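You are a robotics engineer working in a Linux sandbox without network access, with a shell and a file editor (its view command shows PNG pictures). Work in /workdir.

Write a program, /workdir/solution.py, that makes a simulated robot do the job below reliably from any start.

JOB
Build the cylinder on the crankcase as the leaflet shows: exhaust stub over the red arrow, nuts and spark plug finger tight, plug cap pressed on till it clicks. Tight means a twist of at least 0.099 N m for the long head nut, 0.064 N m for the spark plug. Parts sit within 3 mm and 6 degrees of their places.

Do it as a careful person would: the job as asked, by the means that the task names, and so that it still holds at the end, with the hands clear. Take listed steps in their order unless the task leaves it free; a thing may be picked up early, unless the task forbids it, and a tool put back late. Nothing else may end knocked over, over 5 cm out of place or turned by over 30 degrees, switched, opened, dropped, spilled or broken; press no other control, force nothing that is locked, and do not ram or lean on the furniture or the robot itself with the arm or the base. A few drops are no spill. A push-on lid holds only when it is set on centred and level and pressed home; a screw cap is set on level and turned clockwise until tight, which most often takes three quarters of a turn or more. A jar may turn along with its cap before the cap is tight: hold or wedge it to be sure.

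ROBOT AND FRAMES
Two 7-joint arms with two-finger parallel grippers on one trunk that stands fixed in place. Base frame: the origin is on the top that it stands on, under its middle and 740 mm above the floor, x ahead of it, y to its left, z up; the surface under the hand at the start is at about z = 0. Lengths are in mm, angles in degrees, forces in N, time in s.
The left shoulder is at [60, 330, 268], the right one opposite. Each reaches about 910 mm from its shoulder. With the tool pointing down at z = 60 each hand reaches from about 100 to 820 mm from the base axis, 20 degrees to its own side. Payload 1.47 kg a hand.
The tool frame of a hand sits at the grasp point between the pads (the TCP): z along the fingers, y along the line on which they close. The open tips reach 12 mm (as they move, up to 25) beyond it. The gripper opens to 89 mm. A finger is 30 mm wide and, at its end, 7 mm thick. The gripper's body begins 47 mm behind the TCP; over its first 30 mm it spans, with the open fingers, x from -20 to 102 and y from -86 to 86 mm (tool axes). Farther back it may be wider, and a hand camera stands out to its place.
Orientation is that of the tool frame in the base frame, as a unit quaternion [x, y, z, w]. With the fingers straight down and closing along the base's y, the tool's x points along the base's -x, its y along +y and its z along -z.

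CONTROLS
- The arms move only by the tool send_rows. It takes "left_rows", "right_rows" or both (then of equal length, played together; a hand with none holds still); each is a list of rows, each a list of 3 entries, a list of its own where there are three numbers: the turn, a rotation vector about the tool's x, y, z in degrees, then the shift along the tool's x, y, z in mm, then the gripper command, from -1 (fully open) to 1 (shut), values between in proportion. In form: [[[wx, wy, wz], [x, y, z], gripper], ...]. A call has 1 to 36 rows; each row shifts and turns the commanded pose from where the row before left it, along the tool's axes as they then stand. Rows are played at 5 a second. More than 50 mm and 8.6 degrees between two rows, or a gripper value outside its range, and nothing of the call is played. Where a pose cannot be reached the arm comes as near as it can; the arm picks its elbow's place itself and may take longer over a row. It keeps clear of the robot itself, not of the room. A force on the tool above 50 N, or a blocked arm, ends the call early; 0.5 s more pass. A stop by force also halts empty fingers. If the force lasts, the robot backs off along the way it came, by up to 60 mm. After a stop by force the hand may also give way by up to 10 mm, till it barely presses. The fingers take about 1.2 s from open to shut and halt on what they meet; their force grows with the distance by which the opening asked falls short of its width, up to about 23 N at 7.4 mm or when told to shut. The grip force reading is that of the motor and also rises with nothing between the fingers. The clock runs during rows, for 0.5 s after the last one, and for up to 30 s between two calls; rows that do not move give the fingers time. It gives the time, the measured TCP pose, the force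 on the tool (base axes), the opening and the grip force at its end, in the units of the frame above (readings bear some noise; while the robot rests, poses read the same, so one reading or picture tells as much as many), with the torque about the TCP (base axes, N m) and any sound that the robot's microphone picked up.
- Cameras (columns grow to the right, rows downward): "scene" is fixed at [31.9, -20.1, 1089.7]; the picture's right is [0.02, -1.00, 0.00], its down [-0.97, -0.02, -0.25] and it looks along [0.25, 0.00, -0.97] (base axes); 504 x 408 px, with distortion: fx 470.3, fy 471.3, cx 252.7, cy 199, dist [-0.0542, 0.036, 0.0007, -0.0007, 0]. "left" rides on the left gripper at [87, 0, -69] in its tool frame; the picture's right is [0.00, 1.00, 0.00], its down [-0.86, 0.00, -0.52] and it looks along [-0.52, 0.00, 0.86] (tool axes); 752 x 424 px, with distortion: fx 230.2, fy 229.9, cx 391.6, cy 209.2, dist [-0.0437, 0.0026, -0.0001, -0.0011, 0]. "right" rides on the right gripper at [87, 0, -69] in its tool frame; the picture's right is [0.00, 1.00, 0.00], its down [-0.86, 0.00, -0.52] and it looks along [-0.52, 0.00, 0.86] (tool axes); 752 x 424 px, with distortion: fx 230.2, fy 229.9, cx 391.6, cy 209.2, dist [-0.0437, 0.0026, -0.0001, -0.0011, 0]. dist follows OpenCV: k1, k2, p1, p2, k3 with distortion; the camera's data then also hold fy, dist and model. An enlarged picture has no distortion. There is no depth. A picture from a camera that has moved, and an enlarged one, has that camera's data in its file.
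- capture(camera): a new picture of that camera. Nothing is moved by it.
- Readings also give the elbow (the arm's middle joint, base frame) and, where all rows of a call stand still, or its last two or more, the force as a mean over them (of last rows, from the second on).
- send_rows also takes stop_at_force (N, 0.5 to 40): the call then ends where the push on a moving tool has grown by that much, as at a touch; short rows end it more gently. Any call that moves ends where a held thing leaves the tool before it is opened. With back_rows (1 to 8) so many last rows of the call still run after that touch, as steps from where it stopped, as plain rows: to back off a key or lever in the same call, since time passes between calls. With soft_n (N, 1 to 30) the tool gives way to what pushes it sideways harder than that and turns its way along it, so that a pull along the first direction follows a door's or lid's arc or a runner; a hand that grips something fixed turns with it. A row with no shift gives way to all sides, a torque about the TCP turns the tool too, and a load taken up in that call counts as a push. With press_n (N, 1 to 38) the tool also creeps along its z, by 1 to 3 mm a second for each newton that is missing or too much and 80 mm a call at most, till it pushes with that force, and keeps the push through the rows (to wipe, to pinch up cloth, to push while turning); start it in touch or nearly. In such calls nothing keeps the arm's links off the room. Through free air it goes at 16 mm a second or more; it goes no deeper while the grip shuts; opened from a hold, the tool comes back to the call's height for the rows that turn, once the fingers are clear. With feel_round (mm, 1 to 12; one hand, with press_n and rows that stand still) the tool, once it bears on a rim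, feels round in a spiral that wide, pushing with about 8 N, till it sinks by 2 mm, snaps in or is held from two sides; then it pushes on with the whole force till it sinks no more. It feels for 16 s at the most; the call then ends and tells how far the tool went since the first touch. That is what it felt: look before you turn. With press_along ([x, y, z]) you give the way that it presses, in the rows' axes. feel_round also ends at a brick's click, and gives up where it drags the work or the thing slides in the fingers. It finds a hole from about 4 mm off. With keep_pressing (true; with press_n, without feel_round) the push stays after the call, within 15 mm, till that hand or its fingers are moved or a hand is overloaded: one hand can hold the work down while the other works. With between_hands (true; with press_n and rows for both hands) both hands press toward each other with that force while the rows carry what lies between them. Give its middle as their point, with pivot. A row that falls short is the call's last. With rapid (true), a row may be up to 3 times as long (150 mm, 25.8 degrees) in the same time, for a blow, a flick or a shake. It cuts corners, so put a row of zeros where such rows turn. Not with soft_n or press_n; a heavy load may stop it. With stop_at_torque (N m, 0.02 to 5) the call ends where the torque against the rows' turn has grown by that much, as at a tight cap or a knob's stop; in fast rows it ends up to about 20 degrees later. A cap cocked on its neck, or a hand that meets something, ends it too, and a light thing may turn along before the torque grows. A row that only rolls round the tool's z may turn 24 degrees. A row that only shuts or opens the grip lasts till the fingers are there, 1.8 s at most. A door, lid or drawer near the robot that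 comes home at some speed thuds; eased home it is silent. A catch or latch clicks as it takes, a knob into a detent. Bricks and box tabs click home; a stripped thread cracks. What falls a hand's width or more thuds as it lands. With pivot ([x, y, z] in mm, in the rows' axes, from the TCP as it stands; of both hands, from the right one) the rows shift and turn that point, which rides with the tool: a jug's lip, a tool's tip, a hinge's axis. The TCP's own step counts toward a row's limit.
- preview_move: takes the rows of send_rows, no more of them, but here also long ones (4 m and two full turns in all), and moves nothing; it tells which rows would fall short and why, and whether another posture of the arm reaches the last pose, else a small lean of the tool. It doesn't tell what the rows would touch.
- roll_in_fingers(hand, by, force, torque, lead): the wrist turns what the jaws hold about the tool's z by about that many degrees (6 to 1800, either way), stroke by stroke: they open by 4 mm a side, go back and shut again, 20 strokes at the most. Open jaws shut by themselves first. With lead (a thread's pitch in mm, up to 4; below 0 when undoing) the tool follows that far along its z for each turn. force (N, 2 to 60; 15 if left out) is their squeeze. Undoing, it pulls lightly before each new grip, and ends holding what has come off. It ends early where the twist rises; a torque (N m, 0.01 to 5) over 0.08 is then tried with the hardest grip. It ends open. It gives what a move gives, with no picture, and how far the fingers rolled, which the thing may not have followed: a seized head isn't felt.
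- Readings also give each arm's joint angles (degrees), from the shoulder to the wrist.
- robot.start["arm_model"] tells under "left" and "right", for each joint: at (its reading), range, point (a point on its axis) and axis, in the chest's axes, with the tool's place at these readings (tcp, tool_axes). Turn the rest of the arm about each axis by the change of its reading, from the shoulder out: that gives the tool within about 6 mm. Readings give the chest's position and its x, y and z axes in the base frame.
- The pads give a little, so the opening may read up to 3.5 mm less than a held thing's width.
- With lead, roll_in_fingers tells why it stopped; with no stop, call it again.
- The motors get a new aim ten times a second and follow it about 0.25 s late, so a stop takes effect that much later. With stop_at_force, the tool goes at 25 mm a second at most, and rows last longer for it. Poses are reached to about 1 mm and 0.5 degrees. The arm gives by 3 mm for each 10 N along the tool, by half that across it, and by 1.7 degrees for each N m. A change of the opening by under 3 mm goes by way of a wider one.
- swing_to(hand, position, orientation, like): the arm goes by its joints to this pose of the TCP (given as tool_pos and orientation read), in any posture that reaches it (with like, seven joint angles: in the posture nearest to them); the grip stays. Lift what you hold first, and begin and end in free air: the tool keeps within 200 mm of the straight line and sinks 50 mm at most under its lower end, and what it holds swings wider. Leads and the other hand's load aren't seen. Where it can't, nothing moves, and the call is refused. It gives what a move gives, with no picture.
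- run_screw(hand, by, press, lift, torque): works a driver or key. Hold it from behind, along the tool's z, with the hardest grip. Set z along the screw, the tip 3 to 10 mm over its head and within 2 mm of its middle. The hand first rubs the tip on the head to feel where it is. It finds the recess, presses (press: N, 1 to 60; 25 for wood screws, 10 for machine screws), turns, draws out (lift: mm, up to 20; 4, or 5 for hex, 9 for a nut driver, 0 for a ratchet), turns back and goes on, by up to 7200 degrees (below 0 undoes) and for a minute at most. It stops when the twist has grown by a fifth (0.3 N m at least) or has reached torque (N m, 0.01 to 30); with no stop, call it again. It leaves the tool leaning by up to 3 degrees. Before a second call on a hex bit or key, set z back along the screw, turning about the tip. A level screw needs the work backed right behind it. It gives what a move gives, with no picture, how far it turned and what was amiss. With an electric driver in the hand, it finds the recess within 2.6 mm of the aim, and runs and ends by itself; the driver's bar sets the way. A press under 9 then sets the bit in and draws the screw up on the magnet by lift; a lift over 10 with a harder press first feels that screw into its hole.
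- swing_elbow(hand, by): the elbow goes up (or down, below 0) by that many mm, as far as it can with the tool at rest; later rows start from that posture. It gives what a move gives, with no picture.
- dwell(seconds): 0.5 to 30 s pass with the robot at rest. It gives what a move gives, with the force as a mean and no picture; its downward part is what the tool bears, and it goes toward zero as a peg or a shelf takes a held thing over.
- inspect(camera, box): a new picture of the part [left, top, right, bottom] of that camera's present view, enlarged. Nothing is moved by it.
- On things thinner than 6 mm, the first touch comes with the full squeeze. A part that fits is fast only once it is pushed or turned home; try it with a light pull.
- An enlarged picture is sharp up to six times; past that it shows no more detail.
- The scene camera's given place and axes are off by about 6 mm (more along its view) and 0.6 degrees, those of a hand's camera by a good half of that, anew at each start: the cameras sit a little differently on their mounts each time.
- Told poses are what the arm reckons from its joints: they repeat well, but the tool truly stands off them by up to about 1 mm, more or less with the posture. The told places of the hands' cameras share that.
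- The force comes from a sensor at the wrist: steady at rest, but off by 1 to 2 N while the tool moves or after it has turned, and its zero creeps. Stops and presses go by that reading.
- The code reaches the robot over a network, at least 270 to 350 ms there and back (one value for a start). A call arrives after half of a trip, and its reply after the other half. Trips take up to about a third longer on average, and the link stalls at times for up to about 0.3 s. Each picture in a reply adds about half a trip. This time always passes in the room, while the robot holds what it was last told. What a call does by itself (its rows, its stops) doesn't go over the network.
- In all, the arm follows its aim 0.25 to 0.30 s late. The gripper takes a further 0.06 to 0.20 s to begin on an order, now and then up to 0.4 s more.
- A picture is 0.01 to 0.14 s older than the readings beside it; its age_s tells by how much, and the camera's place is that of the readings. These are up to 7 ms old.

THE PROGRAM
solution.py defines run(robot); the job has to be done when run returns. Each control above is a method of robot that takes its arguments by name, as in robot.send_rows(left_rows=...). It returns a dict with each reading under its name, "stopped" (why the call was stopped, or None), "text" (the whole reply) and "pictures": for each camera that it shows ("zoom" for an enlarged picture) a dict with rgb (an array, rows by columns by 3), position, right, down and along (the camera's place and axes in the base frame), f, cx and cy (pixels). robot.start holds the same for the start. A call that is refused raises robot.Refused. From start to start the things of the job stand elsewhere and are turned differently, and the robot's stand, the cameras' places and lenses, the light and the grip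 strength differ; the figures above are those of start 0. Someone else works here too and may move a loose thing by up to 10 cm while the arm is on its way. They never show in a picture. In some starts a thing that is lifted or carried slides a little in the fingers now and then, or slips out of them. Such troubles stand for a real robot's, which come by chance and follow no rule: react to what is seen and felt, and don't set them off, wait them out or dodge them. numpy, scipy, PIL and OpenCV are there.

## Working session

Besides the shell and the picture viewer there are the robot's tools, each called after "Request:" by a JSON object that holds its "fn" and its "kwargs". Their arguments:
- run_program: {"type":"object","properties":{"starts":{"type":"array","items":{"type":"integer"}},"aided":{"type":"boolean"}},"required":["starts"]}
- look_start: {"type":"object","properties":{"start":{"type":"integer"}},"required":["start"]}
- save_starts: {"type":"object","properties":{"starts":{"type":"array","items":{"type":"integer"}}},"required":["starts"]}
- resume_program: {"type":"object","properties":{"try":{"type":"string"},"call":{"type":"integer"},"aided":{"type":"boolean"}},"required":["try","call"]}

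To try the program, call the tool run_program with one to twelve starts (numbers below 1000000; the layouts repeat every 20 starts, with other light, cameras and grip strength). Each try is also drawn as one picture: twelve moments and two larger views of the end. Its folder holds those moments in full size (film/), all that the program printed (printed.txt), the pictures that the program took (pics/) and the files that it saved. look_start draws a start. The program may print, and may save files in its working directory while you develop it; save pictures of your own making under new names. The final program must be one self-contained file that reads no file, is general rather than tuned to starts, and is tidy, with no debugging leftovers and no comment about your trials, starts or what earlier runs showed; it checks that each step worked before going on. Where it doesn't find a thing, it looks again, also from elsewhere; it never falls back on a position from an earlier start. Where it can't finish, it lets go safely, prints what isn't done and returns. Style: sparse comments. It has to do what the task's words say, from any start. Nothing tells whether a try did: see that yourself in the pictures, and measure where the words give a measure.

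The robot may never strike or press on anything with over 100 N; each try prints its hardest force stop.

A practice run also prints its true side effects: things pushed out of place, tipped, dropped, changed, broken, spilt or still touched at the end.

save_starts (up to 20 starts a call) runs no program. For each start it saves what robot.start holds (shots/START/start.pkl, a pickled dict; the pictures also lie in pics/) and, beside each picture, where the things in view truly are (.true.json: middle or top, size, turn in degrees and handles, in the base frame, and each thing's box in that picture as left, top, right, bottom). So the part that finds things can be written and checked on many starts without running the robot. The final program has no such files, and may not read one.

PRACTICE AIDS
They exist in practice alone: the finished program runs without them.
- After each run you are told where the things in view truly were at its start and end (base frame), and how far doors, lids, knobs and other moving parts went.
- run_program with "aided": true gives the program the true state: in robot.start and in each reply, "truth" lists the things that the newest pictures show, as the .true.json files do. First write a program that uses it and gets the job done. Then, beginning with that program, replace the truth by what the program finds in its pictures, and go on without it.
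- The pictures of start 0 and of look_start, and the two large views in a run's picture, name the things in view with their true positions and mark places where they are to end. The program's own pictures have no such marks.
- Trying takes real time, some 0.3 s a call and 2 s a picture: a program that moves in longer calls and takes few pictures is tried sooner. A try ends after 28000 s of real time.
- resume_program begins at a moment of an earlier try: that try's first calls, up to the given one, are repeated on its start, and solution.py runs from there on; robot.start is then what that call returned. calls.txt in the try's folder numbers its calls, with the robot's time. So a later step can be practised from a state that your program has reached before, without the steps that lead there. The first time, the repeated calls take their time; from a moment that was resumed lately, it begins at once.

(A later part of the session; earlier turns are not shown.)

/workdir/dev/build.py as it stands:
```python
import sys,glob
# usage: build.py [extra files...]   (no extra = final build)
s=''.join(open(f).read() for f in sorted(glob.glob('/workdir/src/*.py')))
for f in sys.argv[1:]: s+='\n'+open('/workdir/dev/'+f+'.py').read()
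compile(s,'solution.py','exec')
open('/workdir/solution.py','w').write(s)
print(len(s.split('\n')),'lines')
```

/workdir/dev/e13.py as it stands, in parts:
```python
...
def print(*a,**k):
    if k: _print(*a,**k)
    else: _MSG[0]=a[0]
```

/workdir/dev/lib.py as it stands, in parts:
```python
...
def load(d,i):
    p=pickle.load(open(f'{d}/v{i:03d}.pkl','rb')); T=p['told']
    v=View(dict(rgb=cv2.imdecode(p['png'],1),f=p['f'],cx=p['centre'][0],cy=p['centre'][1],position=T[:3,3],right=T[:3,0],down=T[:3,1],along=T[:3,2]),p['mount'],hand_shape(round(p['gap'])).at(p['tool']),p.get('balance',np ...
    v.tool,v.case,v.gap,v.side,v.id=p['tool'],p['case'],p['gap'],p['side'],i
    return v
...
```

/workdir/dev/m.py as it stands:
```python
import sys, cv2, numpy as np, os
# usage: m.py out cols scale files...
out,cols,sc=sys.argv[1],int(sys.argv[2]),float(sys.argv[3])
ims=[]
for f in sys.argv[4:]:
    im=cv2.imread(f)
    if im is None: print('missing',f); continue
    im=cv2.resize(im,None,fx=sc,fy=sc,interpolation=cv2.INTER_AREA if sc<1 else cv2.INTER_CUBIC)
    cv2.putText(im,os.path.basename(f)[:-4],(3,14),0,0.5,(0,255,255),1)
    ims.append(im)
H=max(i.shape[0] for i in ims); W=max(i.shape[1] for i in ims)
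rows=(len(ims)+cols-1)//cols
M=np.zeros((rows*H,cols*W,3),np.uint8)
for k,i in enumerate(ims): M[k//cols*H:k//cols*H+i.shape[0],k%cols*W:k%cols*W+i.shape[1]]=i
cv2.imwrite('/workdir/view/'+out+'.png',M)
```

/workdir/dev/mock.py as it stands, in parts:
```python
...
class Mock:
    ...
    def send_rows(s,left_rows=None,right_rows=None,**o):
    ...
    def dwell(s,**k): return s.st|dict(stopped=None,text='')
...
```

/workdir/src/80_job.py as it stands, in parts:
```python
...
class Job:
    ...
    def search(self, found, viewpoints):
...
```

View /workdir/view/chk360.png

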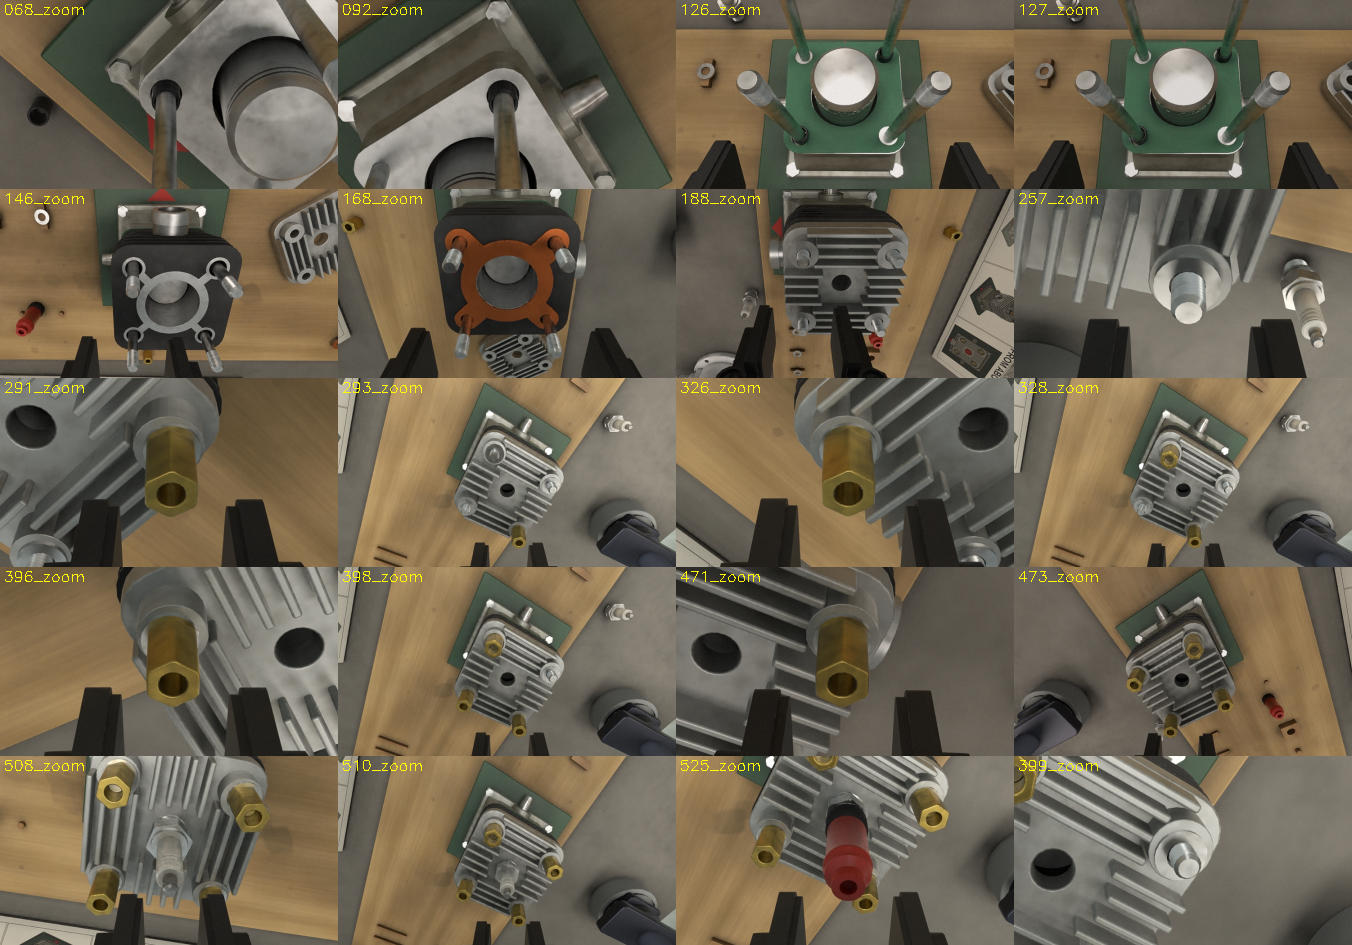

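```bash
cd /workdir && cat runs/036_start360/pics/068_zoom.json | tr -d ' \n' | cut -c1-600; echo; cat > dev/aimed.py <<'E'
# aimed.py out run:x,y,z:tol ... : montage of the last pictures aimed at these points
import sys,glob,json,numpy as np,subprocess,shutil,os
files=[]
for a in sys.argv[2:]:
    run,p,tol=a.split(':'); p=np.array([float(v) for v in p.split(',')]); hit=[]
    for f in sorted(glob.glob(f'/workdir/runs/*_start{run}/pics/*_zoom.json')):
        j=json.load(open(f)); import cv2
        R=np.array([j['right'],j['down'],j['along']]); q=R@(p-np.array(j['position']))
        h,w=cv2.imread(f[:-4]+'png').shape[:2]
        d=np.hypot(q[0]-(w/2-j['cx'])/j['f']*q[2],q[1]-(h/2-j['cy'])/j['f']*q[2])
        if d<float(tol): hit.append(f[:-4]+'png')
    print(a,[os.path.basename(h)[:3] for h in hit])
    if hit:
        t=f'/tmp/{run}_{os.path.basename(hit[-1])}'; shutil.copy(hit[-1],t); files.append(t)
subprocess.run(['python3','/workdir/dev/m.py',sys.argv[1],'4','0.45']+files)
E
python3 dev/aimed.py dow 365:221,19,72:4 365:279,-39,72:4 368:222,19,72:4 368:280,-39,72:4 369:271,69,72:4 369:329,11,72:4 364:271,119,72:4 364:329,61,72:4; grep -n -i "left the tool\|stopped" runs/036_start364/calls.txt runs/036_start369/calls.txt | head; head -3 runs/036_start369/calls.txt
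```

```text
{"position":[283.0,78.6,290.1],"right":[0.7041,-0.7101,0.0046],"down":[-0.6096,-0.6011,0.5166],"along":[-0.3641,-0.3666,-0.8562],"f":1350.6,"cx":376.2,"cy":421.6,"age_s":0.025}

365:221,19,72:4 ['073']
365:279,-39,72:4 ['098']
368:222,19,72:4 []
368:280,-39,72:4 []
369:271,69,72:4 ['070']
369:329,11,72:4 ['087']
364:271,119,72:4 []
364:329,61,72:4 []
1 3.5 s swing_to
2 6.6 s swing_to
3 10.7 s swing_to
```

```bash
cd /workdir && python3 dev/aimed.py dow 365:221,19,72:4 365:279,-39,72:4 368:222,19,72:8 368:280,-39,72:8 369:271,69,72:4 369:329,11,72:4 364:271,119,72:8 364:329,61,72:8 365:250,-10,73:5 368:251,-10,73:8 369:300,40,73:5 364:300,90,73:8
```

```text
365:221,19,72:4 ['073']
365:279,-39,72:4 ['098']
368:222,19,72:8 ['074']
368:280,-39,72:8 ['108']
369:271,69,72:4 ['070']
369:329,11,72:4 ['087']
364:271,119,72:8 ['069']
364:329,61,72:8 ['129']
365:250,-10,73:5 ['121', '137', '138']
368:251,-10,73:8 ['012', '131', '133', '319', '357', '397', '443', '474']
369:300,40,73:5 ['015', '104', '105', '165', '179', '304']
364:300,90,73:8 ['112', '151', '152', '199']
```

View /workdir/view/dow.png

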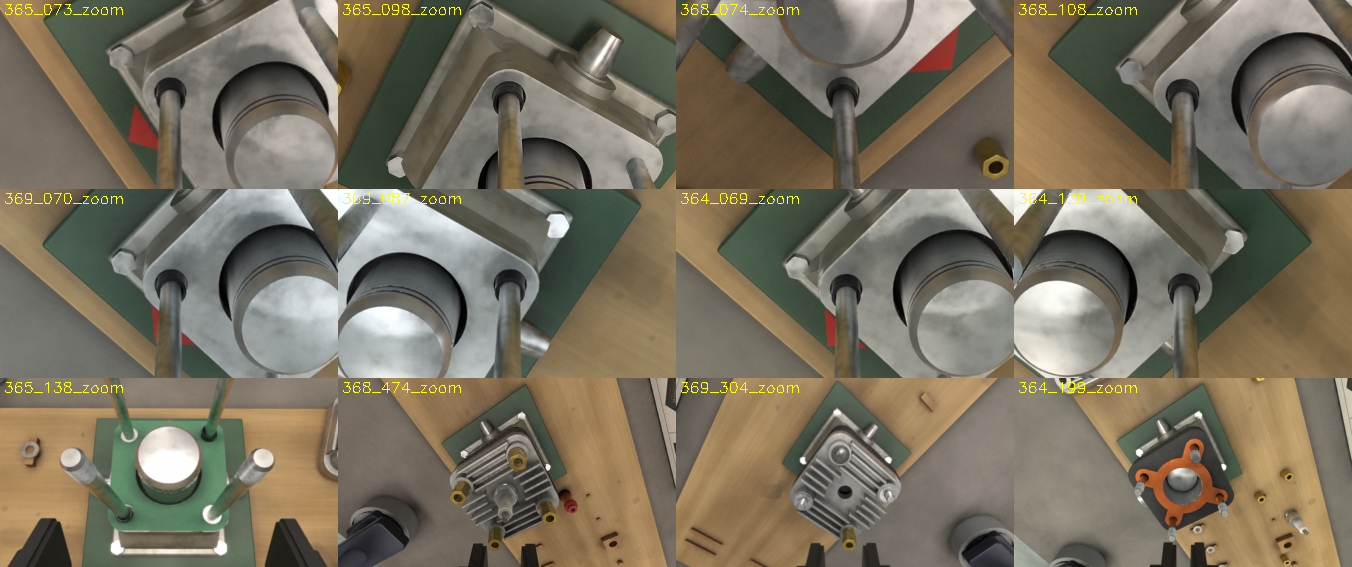

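```bash
cd /workdir && ls runs/036_start364/pics/*.png | sed 's/.*pics.//; s/_zoom.png//' | tr '\n' ' ' | cut -c1-520; echo; ls runs/036_start369/pics/*.png | sed 's/.*pics.//; s/_zoom.png//' | tr '\n' ' '; cd runs/036_start364/pics; python3 /workdir/dev/m.py r364 4 0.45 $(ls *_zoom.png | awk '{n=substr($1,1,3)+0; if((n>=70&&n<=129)||(n>=185&&n<=215))print}')
```

```text
000_left.png 000_right.png 000_scene.png 007 010 012 015 018 019 020 021 022 023 025 026 027 028 036 039 041 044 047 048 049 050 053 061 069 072 080 088 097 112 114 121 129 137 144 151 152 154 161 167 169 176 183 191 199 202 208 209 216 223 229 231 238 244 247 253 260 262 268 275 282 289 295 296 298 305 329 331 332 334 340 364 366 367 369 375 398 400 401 403 409 433 435 437 444 464 466 473 480 487 

000_left.png 000_right.png 000_scene.png 007 010 012 015 018 019 020 021 022 023 025 026 034 037 039 042 045 046 047 048 049 050 054 063 070 073 081 087 090 097 104 105 108 110 112 115 123 131 139 146 153 156 165 167 168 170 179 182 183 185 192 198 207 214 220 222 230 236 239 245 252 254 260 267 268 270 278 302 304 305 313 319 343 345 346 353 357 373 375 376 384 388 413 419 442 444 445 455 459 487 493 516 518 520 527 533 554 556 570 574 598 600 625 633 639 
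```

View /workdir/view/r364.png

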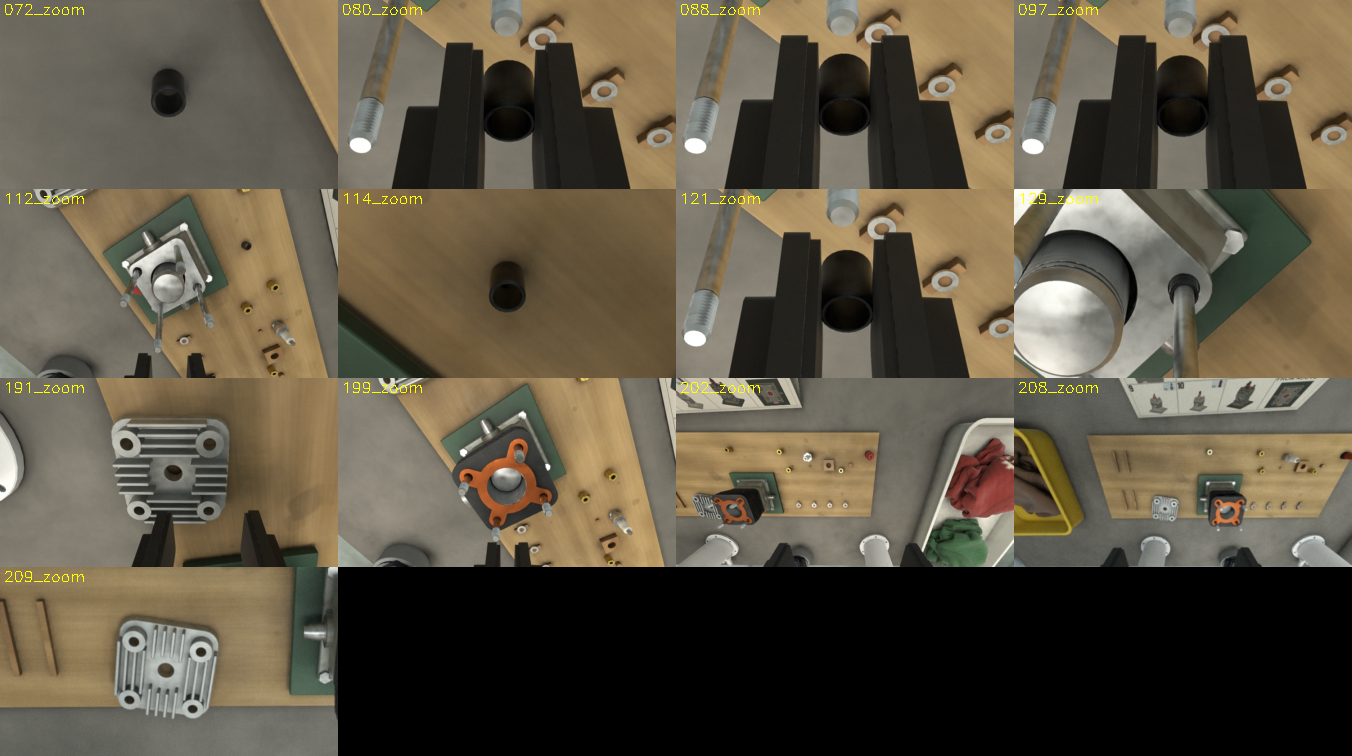

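```bash
cd /workdir/runs/036_start369/pics; python3 /workdir/dev/m.py r369 4 0.45 156_zoom.png 165_zoom.png 168_zoom.png 170_zoom.png 179_zoom.png 183_zoom.png 185_zoom.png 192_zoom.png 384_zoom.png 388_zoom.png 413_zoom.png 455_zoom.png 459_zoom.png 487_zoom.png 493_zoom.png 639_zoom.png 254_zoom.png 260_zoom.png 267_zoom.png 270_zoom.png
```

```text
(no output)
```

View /workdir/view/r369.png

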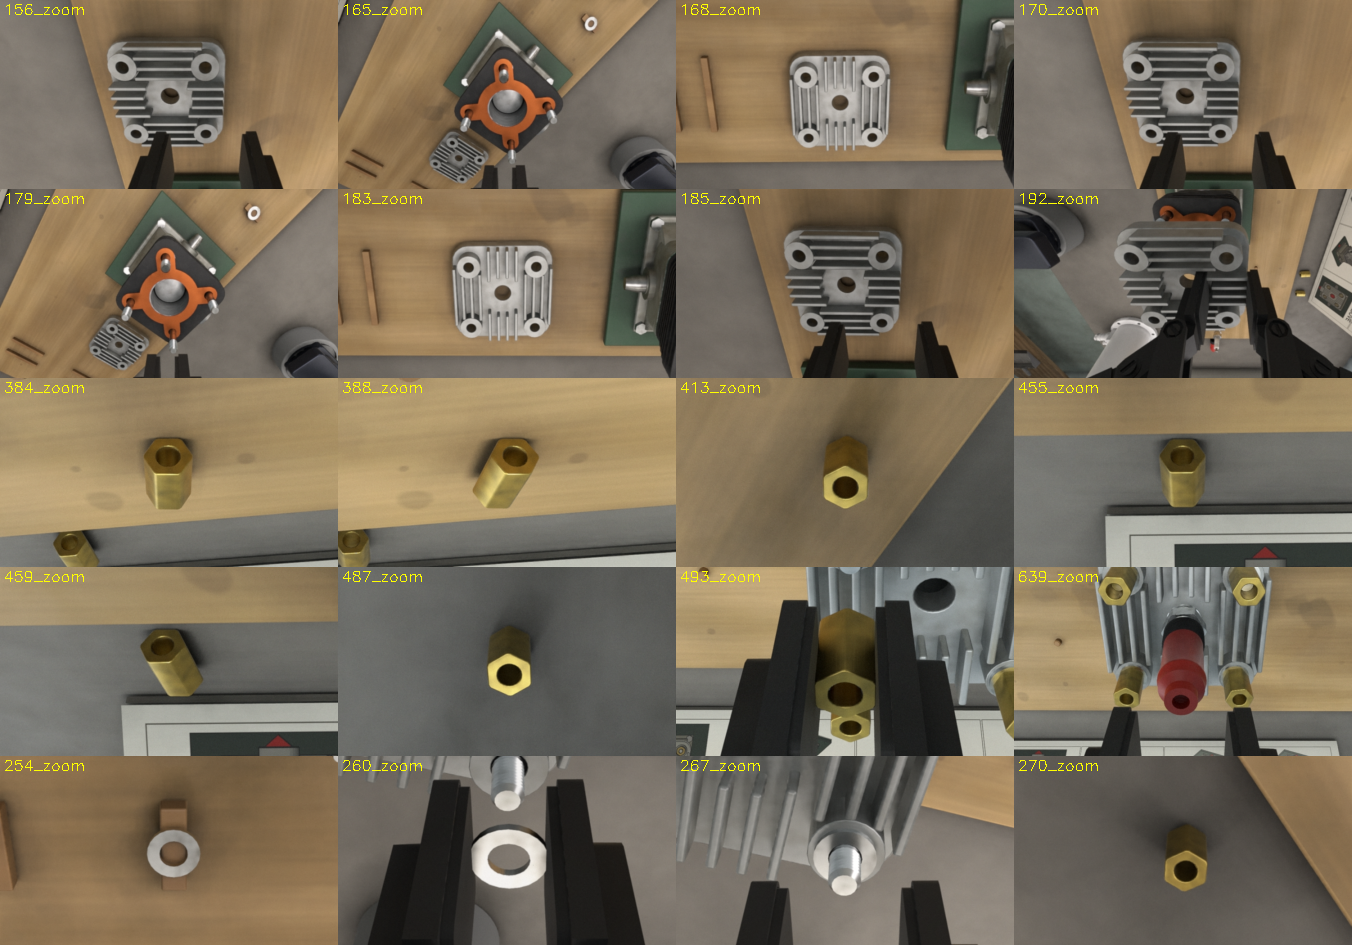

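```bash
cd /workdir && cat > /tmp/sl.py <<'E'
import glob,re
for d in sorted(glob.glob('/workdir/runs/02[07]_*')+glob.glob('/workdir/runs/03[2-4]_*')):
    kind=None
    for l in open(d+'/out.txt'):
        m=re.search(r'== (.*) real',l)
        if m: kind=m.group(1).strip()
        if ('left the tool' in l and 'send_rows' in l) or 'slipped' in l: print(d[-12:],kind,re.sub(' +',' ',l.strip())[:170])
E
python3 /tmp/sl.py; sed -n '128,175p' runs/036_start369/calls.txt | tr '\n' ';'; echo; sed -n '165,185p' runs/036_start364/calls.txt | tr '\n' ';'
```

```text
/020_start61 barrel [115 317s] > send_rows {} ['stopped in row 7 (right hand): the held thing left the tool'] [427.5, 77.4, 267.7] [0.2, 0.5, 2.4] 0.0
/020_start72 plug cap [458 1317s] > send_rows {} ['heard: thud', 'stopped in row 14 (right hand): the held thing left the tool'] [319.7, -74.9, 254.2] [0.6, -0.3, 0.4] 0.0
/020_start76 nut [354 806s] RECOVER Trouble('the nut slipped from the fingers') [ 258. -191. 112.7] y-1 t180.0 0.0 [ 39.5 28. 33.9 104.5 -19.1 53.2 80.5]
/020_start76 plug cap [546 1574s] > send_rows {'stop_at_force': 3} ['stopped in row 9 (right hand): the held thing left the tool'] [348.3, 218.4, 88.9] [0.0, -0.1, 0.2] 0.0
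/020_start76 plug cap [546 1574s] RECOVER Trouble('the plug cap slipped from the fingers') [348.3 218.4 88.9] y30 t119.9 az30 0.0 [ 91.7 30.8 -24.5 115.7 -112.4 28.4 149. ]
027_start221 dowel [58 144s] > send_rows {} ['stopped in row 11 (right hand): the held thing left the tool'] [452.7, -421.1, 116.9] [-0.1, 0.4, -0.1] 0.0
027_start221 head gasket [144 361s] > send_rows {} ['heard: thud', 'stopped in row 14 (left hand): the held thing left the tool'] [363.4, 31.9, 220.7] [-0.5, -1.0, -0.3] 10.9
032_start280 nut [273 720s] RECOVER the nut slipped from the fingers; trying again [ 306.4 -322.6 113.4] y-175 t179.8 0.0 [ 64.3 56.3 10.3 51.4 -8.7 73. -102.6]
034_start328 nut [259 681s] > send_rows {} ['heard: thud', 'stopped in row 7 (right hand): the held thing left the tool'] [140.7, 63.2, 116.8] [0.1, -0.3, -0.3] 0.0
034_start328 nut [357 1032s] RECOVER the nut slipped from the fingers; trying again [ 329.1 -180.5 113.3] y-57 t180.0 0.0 [ 40.1 29.7 26. 99.6 -15.5 54.2 15. ]
034_start335 head gasket [149 350s] > send_rows {} ['stopped in row 17 (left hand): the held thing left the tool'] [299.7, 37.3, 219.7] [0.7, -0.2, -1.1] 0.0
128 316.7 s send_rows;129 318.2 s send_rows;130 321.9 s send_rows;131 322.3 s inspect;132 327.6 s send_rows;133 327.9 s inspect;134 328.4 s inspect;135 335.9 s send_rows;136 336.3 s inspect;137 340.1 s send_rows;138 341.6 s send_rows;139 343.3 s send_rows;140 345.1 s send_rows;141 347.6 s send_rows;142 349.1 s send_rows;143 352.9 s send_rows;144 353.2 s inspect;145 358.5 s send_rows;146 358.8 s inspect;147 359.4 s inspect;148 366.5 s send_rows;149 366.9 s inspect;150 370.6 s send_rows;151 372.3 s send_rows;152 374.2 s send_rows;153 376.1 s send_rows;154 379.6 s send_rows;155 379.9 s inspect;156 382.1 s send_rows;157 384.8 s send_rows;158 393.2 s send_rows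;159 394.7 s send_rows;160 396.4 s send_rows;161 396.8 s inspect;162 400.2 s swing_to;163 401.9 s swing_to;164 403.3 s swing_to;165 405.4 s swing_to;166 406.6 s swing_to;167 408.0 s swing_to;168 409.5 s send_rows;169 409.9 s inspect;170 415.0 s send_rows;171 416.5 s send_rows;172 418.2 s send_rows;173 420.1 s send_rows;174 423.5 s send_rows;175 423.8 s inspect;
165 422.3 s inspect;166 425.4 s swing_to;167 428.5 s swing_to;168 431.5 s swing_to;169 434.2 s swing_to;170 436.9 s send_rows;171 437.3 s inspect;172 437.9 s inspect;173 442.7 s swing_to;174 445.6 s swing_to;175 448.6 s swing_to;176 451.3 s swing_to;177 457.9 s send_rows;178 458.3 s inspect;179 462.1 s send_rows;180 463.8 s send_rows;181 465.5 s send_rows;182 467.4 s send_rows;183 470.9 s send_rows;184 471.3 s inspect;185 473.8 s send_rows;
```

```bash
cd /workdir; cat > /tmp/hd.py <<'E'
import glob,re
for d in sorted(glob.glob('/workdir/runs/03[2-4]_*')):
    kind=None
    for l in open(d+'/out.txt'):
        m=re.search(r'== (.*) real',l)
        if m: kind=m.group(1).strip()
        if kind=='head' and ' hold' in l: print(d[-3:],re.sub(' +',' ',l.strip())[10:130])
E
python3 /tmp/hd.py; sed -n '116,128p' runs/036_start369/calls.txt | tr '\n' ';'; cmp solution.py runs/036_start360/solution.py && echo same-as-tested
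```

```text
280  hold v45 [89. 89.] [-0.5 0.1 0. ] [ 0.1 -0.2 0. ] 28.1 TRUE d[-0.1 0.2 -0.2] y-180 t0 0.2s
282  hold v43 [87. 87.] [0.1 0.5 0.1] [-0.2 0.2 0.1] 28.1 TRUE d[ 0.8 -1.4 0.1] y-180 t0 0.2s
284  hold v40 [90. 90.] [-1.1 1. 0.2] [-0.1 -0.1 -0.1] 28.0 TRUE d[-1.6 -0.8 0.1] y0 t0 0.2s
285  hold v48 [37. 46. 91. 51. 29.] [-1.7 0.8 -0.1] [-0. 0.2 0.1] 28.2 TRUE d[-1.5 -0.6 -0.5] y-180 t0 0.7s
286  hold v42 [42. 42. 75. 40. 29.] [1.8 0.1 0.3] [-0.1 -0.1 -0.1] 28.0 TRUE d[ 1.8 -0.6 0.4] y0 t0 0.6s
288  hold v45 [90. 90.] [-0.9 -0.1 -0. ] [-0.2 0.2 0.2] 28.0 TRUE d[-1.7 0.7 0.4] y-180 t0 0.3s
289  hold v45 [85. 85.] [-0.9 0.2 -0.4] [-0.2 0.1 -0.3] 28.2 TRUE d[-0.7 0. 0.2] y0 t0 0.2s
290  hold v45 [84. 84.] [-0.8 0.6 -0. ] [ 0.1 0.3 -0.1] 28.0 TRUE d[ 0.1 -0.1 -0.5] y-180 t0 0.2s
292  hold v51 [89. 89.] [-0.2 -0.4 -0.1] [-0. -0.2 0. ] 28.0 TRUE d[-0.4 -0.1 -0. ] y0 t0 0.2s
294  hold v38 [87. 87.] [ 1. -0.1 -0.3] [ 0.2 -0.1 0.1] 27.9 TRUE d[ 0.2 -0. 0.5] y-180 t0 0.2s
295  hold v47 [80. 80.] [-0. 0.7 0. ] [-0.3 -0.2 -0.1] 28.1 TRUE d[-0.4 -0.7 0.4] y-180 t0 0.2s
298  hold v45 [81. 81.] [ 1.4 0.5 -0.4] [0.4 0.3 0.2] 28.1 TRUE d[ 0.5 -0.7 -0.3] y0 t0 0.2s
300  hold v48 [86. 86.] [ 1.2 -1.1 -0.3] [0.2 0.2 0.2] 28.2 TRUE d[ 0.7 1.2 -0.4] y-180 t0 0.2s
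301  hold v47 [86. 86.] [-1.1 1.2 -0.3] [-0.3 -0.2 0.1] 28.1 TRUE d[ 0.7 -1.4 -0.5] y-180 t0 0.3s
303  hold v44 [40. 39. 85. 55. 23.] [ 2.1 -0.6 0.2] [ 0. -0.2 0.1] 27.9 TRUE d[0.3 0.1 0.3] y0 t0 0.7s
304  hold v44 [89. 89.] [ 0.8 -1. -0.8] [ 0.1 -0.2 0.1] 28.0 TRUE d[-1.3 0.7 -0.3] y0 t0 0.2s
306  hold v51 [44. 43. 69. 39. 26.] [1.9 0.5 0.2] [ 0. -0. 0.1] 28.1 TRUE d[ 0.8 -0.1 -0.2] y0 t0 0.8s
307  hold v51 [33. 34. 85. 43. 31.] [-1.5 0.8 -0.2] [-0. -0.3 -0.2] 28.1 TRUE d[-1.2 -0.9 -0.4] y0 t0 0.8s
309  hold v46 [89. 89.] [-0. -0.4 -0.4] [-0.2 -0. -0.2] 28.1 TRUE d[ 0.1 -0.1 -0.3] y0 t0 0.3s
311  hold v45 [85. 85.] [-1.1 1. -0.3] [ 0.2 0.3 -0.1] 28.0 TRUE d[-1. -0.9 0.2] y0 t0 0.3s
313  hold v53 [88. 88.] [-0.9 1. -0. ] [ 0. -0.3 0.1] 28.0 TRUE d[ 0.3 -1.6 0.1] y0 t0 0.2s
316  hold v43 [89. 89.] [ 1.1 0.5 -0. ] [0.2 0.3 0.3] 28.1 TRUE d[ 0.4 -1.1 0.3] y-180 t0 0.2s
317  hold v54 [86. 86.] [-0.5 -0.1 0.6] [ 0. 0.3 -0. ] 27.9 TRUE d[-1.5 0.3 0.5] y0 t0 0.3s
319  hold v49 [85. 85.] [0.1 0.6 0.3] [-0.1 -0.1 -0. ] 28.1 TRUE d[ 1.5 -1.4 0.1] y-180 t0 0.2s
320  hold v43 [87. 87.] [ 0.6 -0.8 -0.3] [-0.2 -0.1 0. ] 28.1 TRUE d[0.5 0.3 0.1] y-180 t0 0.2s
322  hold v44 [82. 82.] [ 0. 0.5 -0.3] [ 0.2 -0.2 0. ] 27.9 TRUE d[ 0.6 -1.4 -0.3] y-180 t0 0.2s
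323  hold v41 [88. 88.] [ 1. -0.1 0.5] [0.2 0.1 0.2] 28.1 TRUE d[ 0.8 -0.3 -0.2] y0 t0 0.2s
325  hold v42 [91. 91.] [0.2 0.3 0.3] [-0.2 -0.4 -0.1] 28.1 TRUE d[-0. -0.3 0.4] y-180 t0 0.2s
328  hold v46 [88. 88.] [ 1.1 -0.9 -0.6] [-0.1 -0.2 -0. ] 28.1 TRUE d[ 0.2 0.2 -0.3] y-180 t0 0.3s
329  hold v43 [85. 86.] [-0. -0.3 -0.3] [-0.3 0. -0.3] 27.9 TRUE d[ 0. 0.6 -0.4] y0 t0 0.2s
330  hold v52 [83. 84.] [-0.2 0.4 0. ] [-0.2 -0.1 -0. ] 28.1 TRUE d[ 0.1 -0.7 0.2] y-180 t0 0.2s
332  hold v42 [88. 88.] [-0.8 0.9 0.4] [-0.2 -0.1 -0.1] 28.1 TRUE d[-0.7 -1. 0.4] y0 t0 0.2s
334  hold v40 [85. 85.] [-0.8 -0.5 -0.1] [ 0.1 -0.2 -0.1] 27.9 TRUE d[-0.3 -0.2 -0. ] y-180 t0 0.2s
336  hold v46 [34. 39. 83. 40. 29.] [2.4 0.3 0.4] [ 0.1 0.7 -0.1] 28.1 TRUE d[1.4 0.1 0.4] y-180 t0 0.9s
338  hold v39 [70. 79. 79. 43. 33.] [ 1.3 0.9 -0.2] [0.3 0.5 0.1] 28.1 TRUE d[ 0.4 -0.9 -0.6] y0 t1 0.5s
116 284.5 s send_rows;117 286.9 s send_rows;118 295.0 s send_rows;119 296.5 s send_rows;120 298.4 s send_rows;121 298.8 s inspect;122 304.6 s send_rows;123 304.9 s inspect;124 308.7 s send_rows;125 310.2 s send_rows;126 312.1 s send_rows;127 314.1 s send_rows;128 316.7 s send_rows;same-as-tested
```

```bash
cd /workdir && cp solution.py /tmp/final_036.py && cat > solution.py <<'E'
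import numpy as np
def run(robot):
    def show(tag, r):
        print(tag, r['left_tool_pos'], 'F', r['left_wrist_force'], 'gap', r['left_finger_gap'], 'grip', r['left_finger_force'], r.get('stopped'))
    def truth():
        r = robot.capture(camera='left')
        for t in r.get('truth', []):
            if t['name'] == 'cylinder head':
                print('   head', {k: t[k] for k in t if k in ('centre', 'tilt', 'yaw')})
    row = lambda z=0, x=0: [[0, 0, 0], [x, 0, -z], 1]
    show('gripped', robot.start); truth()
    show('lift', robot.send_rows(left_rows=[row(15)] + [row(17)] * 4 + [row()])); truth()
    show('rest', robot.dwell(seconds=2)); truth()
    show('rise', robot.send_rows(left_rows=[row(42)] * 3 + [row()] * 2)); truth()
    show('sway', robot.send_rows(left_rows=[row(0, 44), row(0, -44), row(0, -44), row(0, 44), row()])); truth()
E
```

```text
(no output)
```

Request:
{"fn": "resume_program", "kwargs": {"try": "036_start369", "call": 126, "aided": true}}

```text
start 369: the program ran to its end; ended at 323 s after 9 calls; force stops 0; side effects: none; picture: runs/037_start369/film.png
truly, at the start (base frame, mm): green base gasket middle [283.0, 345.0, 18.0], turned -90.0 degrees; black cylinder barrel middle [437.0, 187.0, 43.0], turned -76.0 degrees; copper head gasket middle [410.0, 345.0, 18.0], turned -90.0 degrees; cylinder head middle [275.0, 210.0, 22.0], turned -90.0 degrees; hollow dowel middle [162.0, -61.0, 7.0], turned 28.0 degrees; hollow dowel middle [169.0, 117.0, 7.0], turned 162.0 degrees; head washer middle [260.0, -90.0, 18.0], turned -90.0 degrees; head washer middle [260.0, -145.0, 18.0], turned -90.0 degrees; head washer middle [260.0, -200.0, 18.0], turned -90.0 degrees; head washer middle [260.0, -255.0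, 18.0], turned -90.0 degrees; long head nut middle [421.0, -332.0, 20.0], turned 100.0 degrees; long head nut middle [504.0, -168.0, 7.0], turned -91.0 degrees; long head nut middle [179.0, -248.0, 10.0], turned -99.0 degrees; long head nut middle [501.0, -110.0, 7.0], turned -86.0 degrees; spark plug middle [302.0, -305.0, 42.0], turned -23.0 degrees; red plug cap middle [287.0, -381.0, 10.0], turned -3.0 degrees
truly, at the end (base frame, mm): green base gasket middle [300.0, 40.0, 73.0], turned -90.0 degrees; black cylinder barrel middle [292.0, 40.0, 106.0], turned -90.0 degrees; copper head gasket middle [301.0, 40.0, 140.0], turned -180.0 degrees; cylinder head middle [278.0, 208.0, 22.0], turned -90.0 degrees; head washer middle [260.0, -90.0, 18.0], turned -90.0 degrees; head washer middle [260.0, -145.0, 18.0], turned -90.0 degrees; head washer middle [260.0, -200.0, 18.0], turned -90.0 degrees; head washer middle [260.0, -255.0, 18.0], turned -90.0 degrees; long head nut middle [421.0, -332.0, 20.0], turned 100.0 degrees; long head nut middle [504.0, -168.0, 7.0], turned -91.0 degrees; long head nut middle [179.0, -248.0, 10.0], turned -99.0 degrees; long head nut middle [501.0, -110.0, 7.0], turned -86.0 degrees; spark plug middle [302.0, -305.0, 42.0], turned -23.0 degrees; red plug cap middle [287.0, -381.0, 10.0], turned -3.0 degrees; crankcase stand middle [300.0, 40.0, 93.0], turned -90.0 degrees; cylinder parts board middle [345.0, 40.0, 12.0], turned -90.0 degrees
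gripped [304.8, 210.3, 49.6] F [-0.9, -0.1, -0.2] gap 28.1 grip 20.8 None
   head {'centre': [276.0, 210.0, 22.0], 'yaw': -90.0, 'tilt': 0}
lift [304.3, 210.4, 132.8] F [-0.2, 0.2, -3.2] gap 28.1 grip 20.8 None
   head {'centre': [275.0, 210.0, 105.0], 'yaw': -90.0, 'tilt': 0}
rest [304.2, 210.4, 132.5] F [-0.1, 0.1, -3.2] gap 28.1 grip 20.5 None
   head {'centre': [275.0, 210.0, 105.0], 'yaw': -90.0, 'tilt': 0}
rise [304.9, 210.4, 258.4] F [-0.1, 0.0, -0.2] gap 0.0 grip 12.6 None
   head {'centre': [278.0, 208.0, 22.0], 'yaw': -90.0, 'tilt': 0}
sway [304.8, 211.4, 258.6] F [-0.1, 0.0, -0.1] gap 0.0 grip 17.5 stopped in row 1 (left hand): the held thing left the tool; the commanded pose is now the measured one
   head {'centre': [278.0, 208.0, 22.0], 'yaw': -90.0, 'tilt': 0}
```

```bash
cd /workdir && python3 dev/build.py && cmp solution.py runs/036_start360/solution.py && echo identical
```

```text
1910 lines
identical
```

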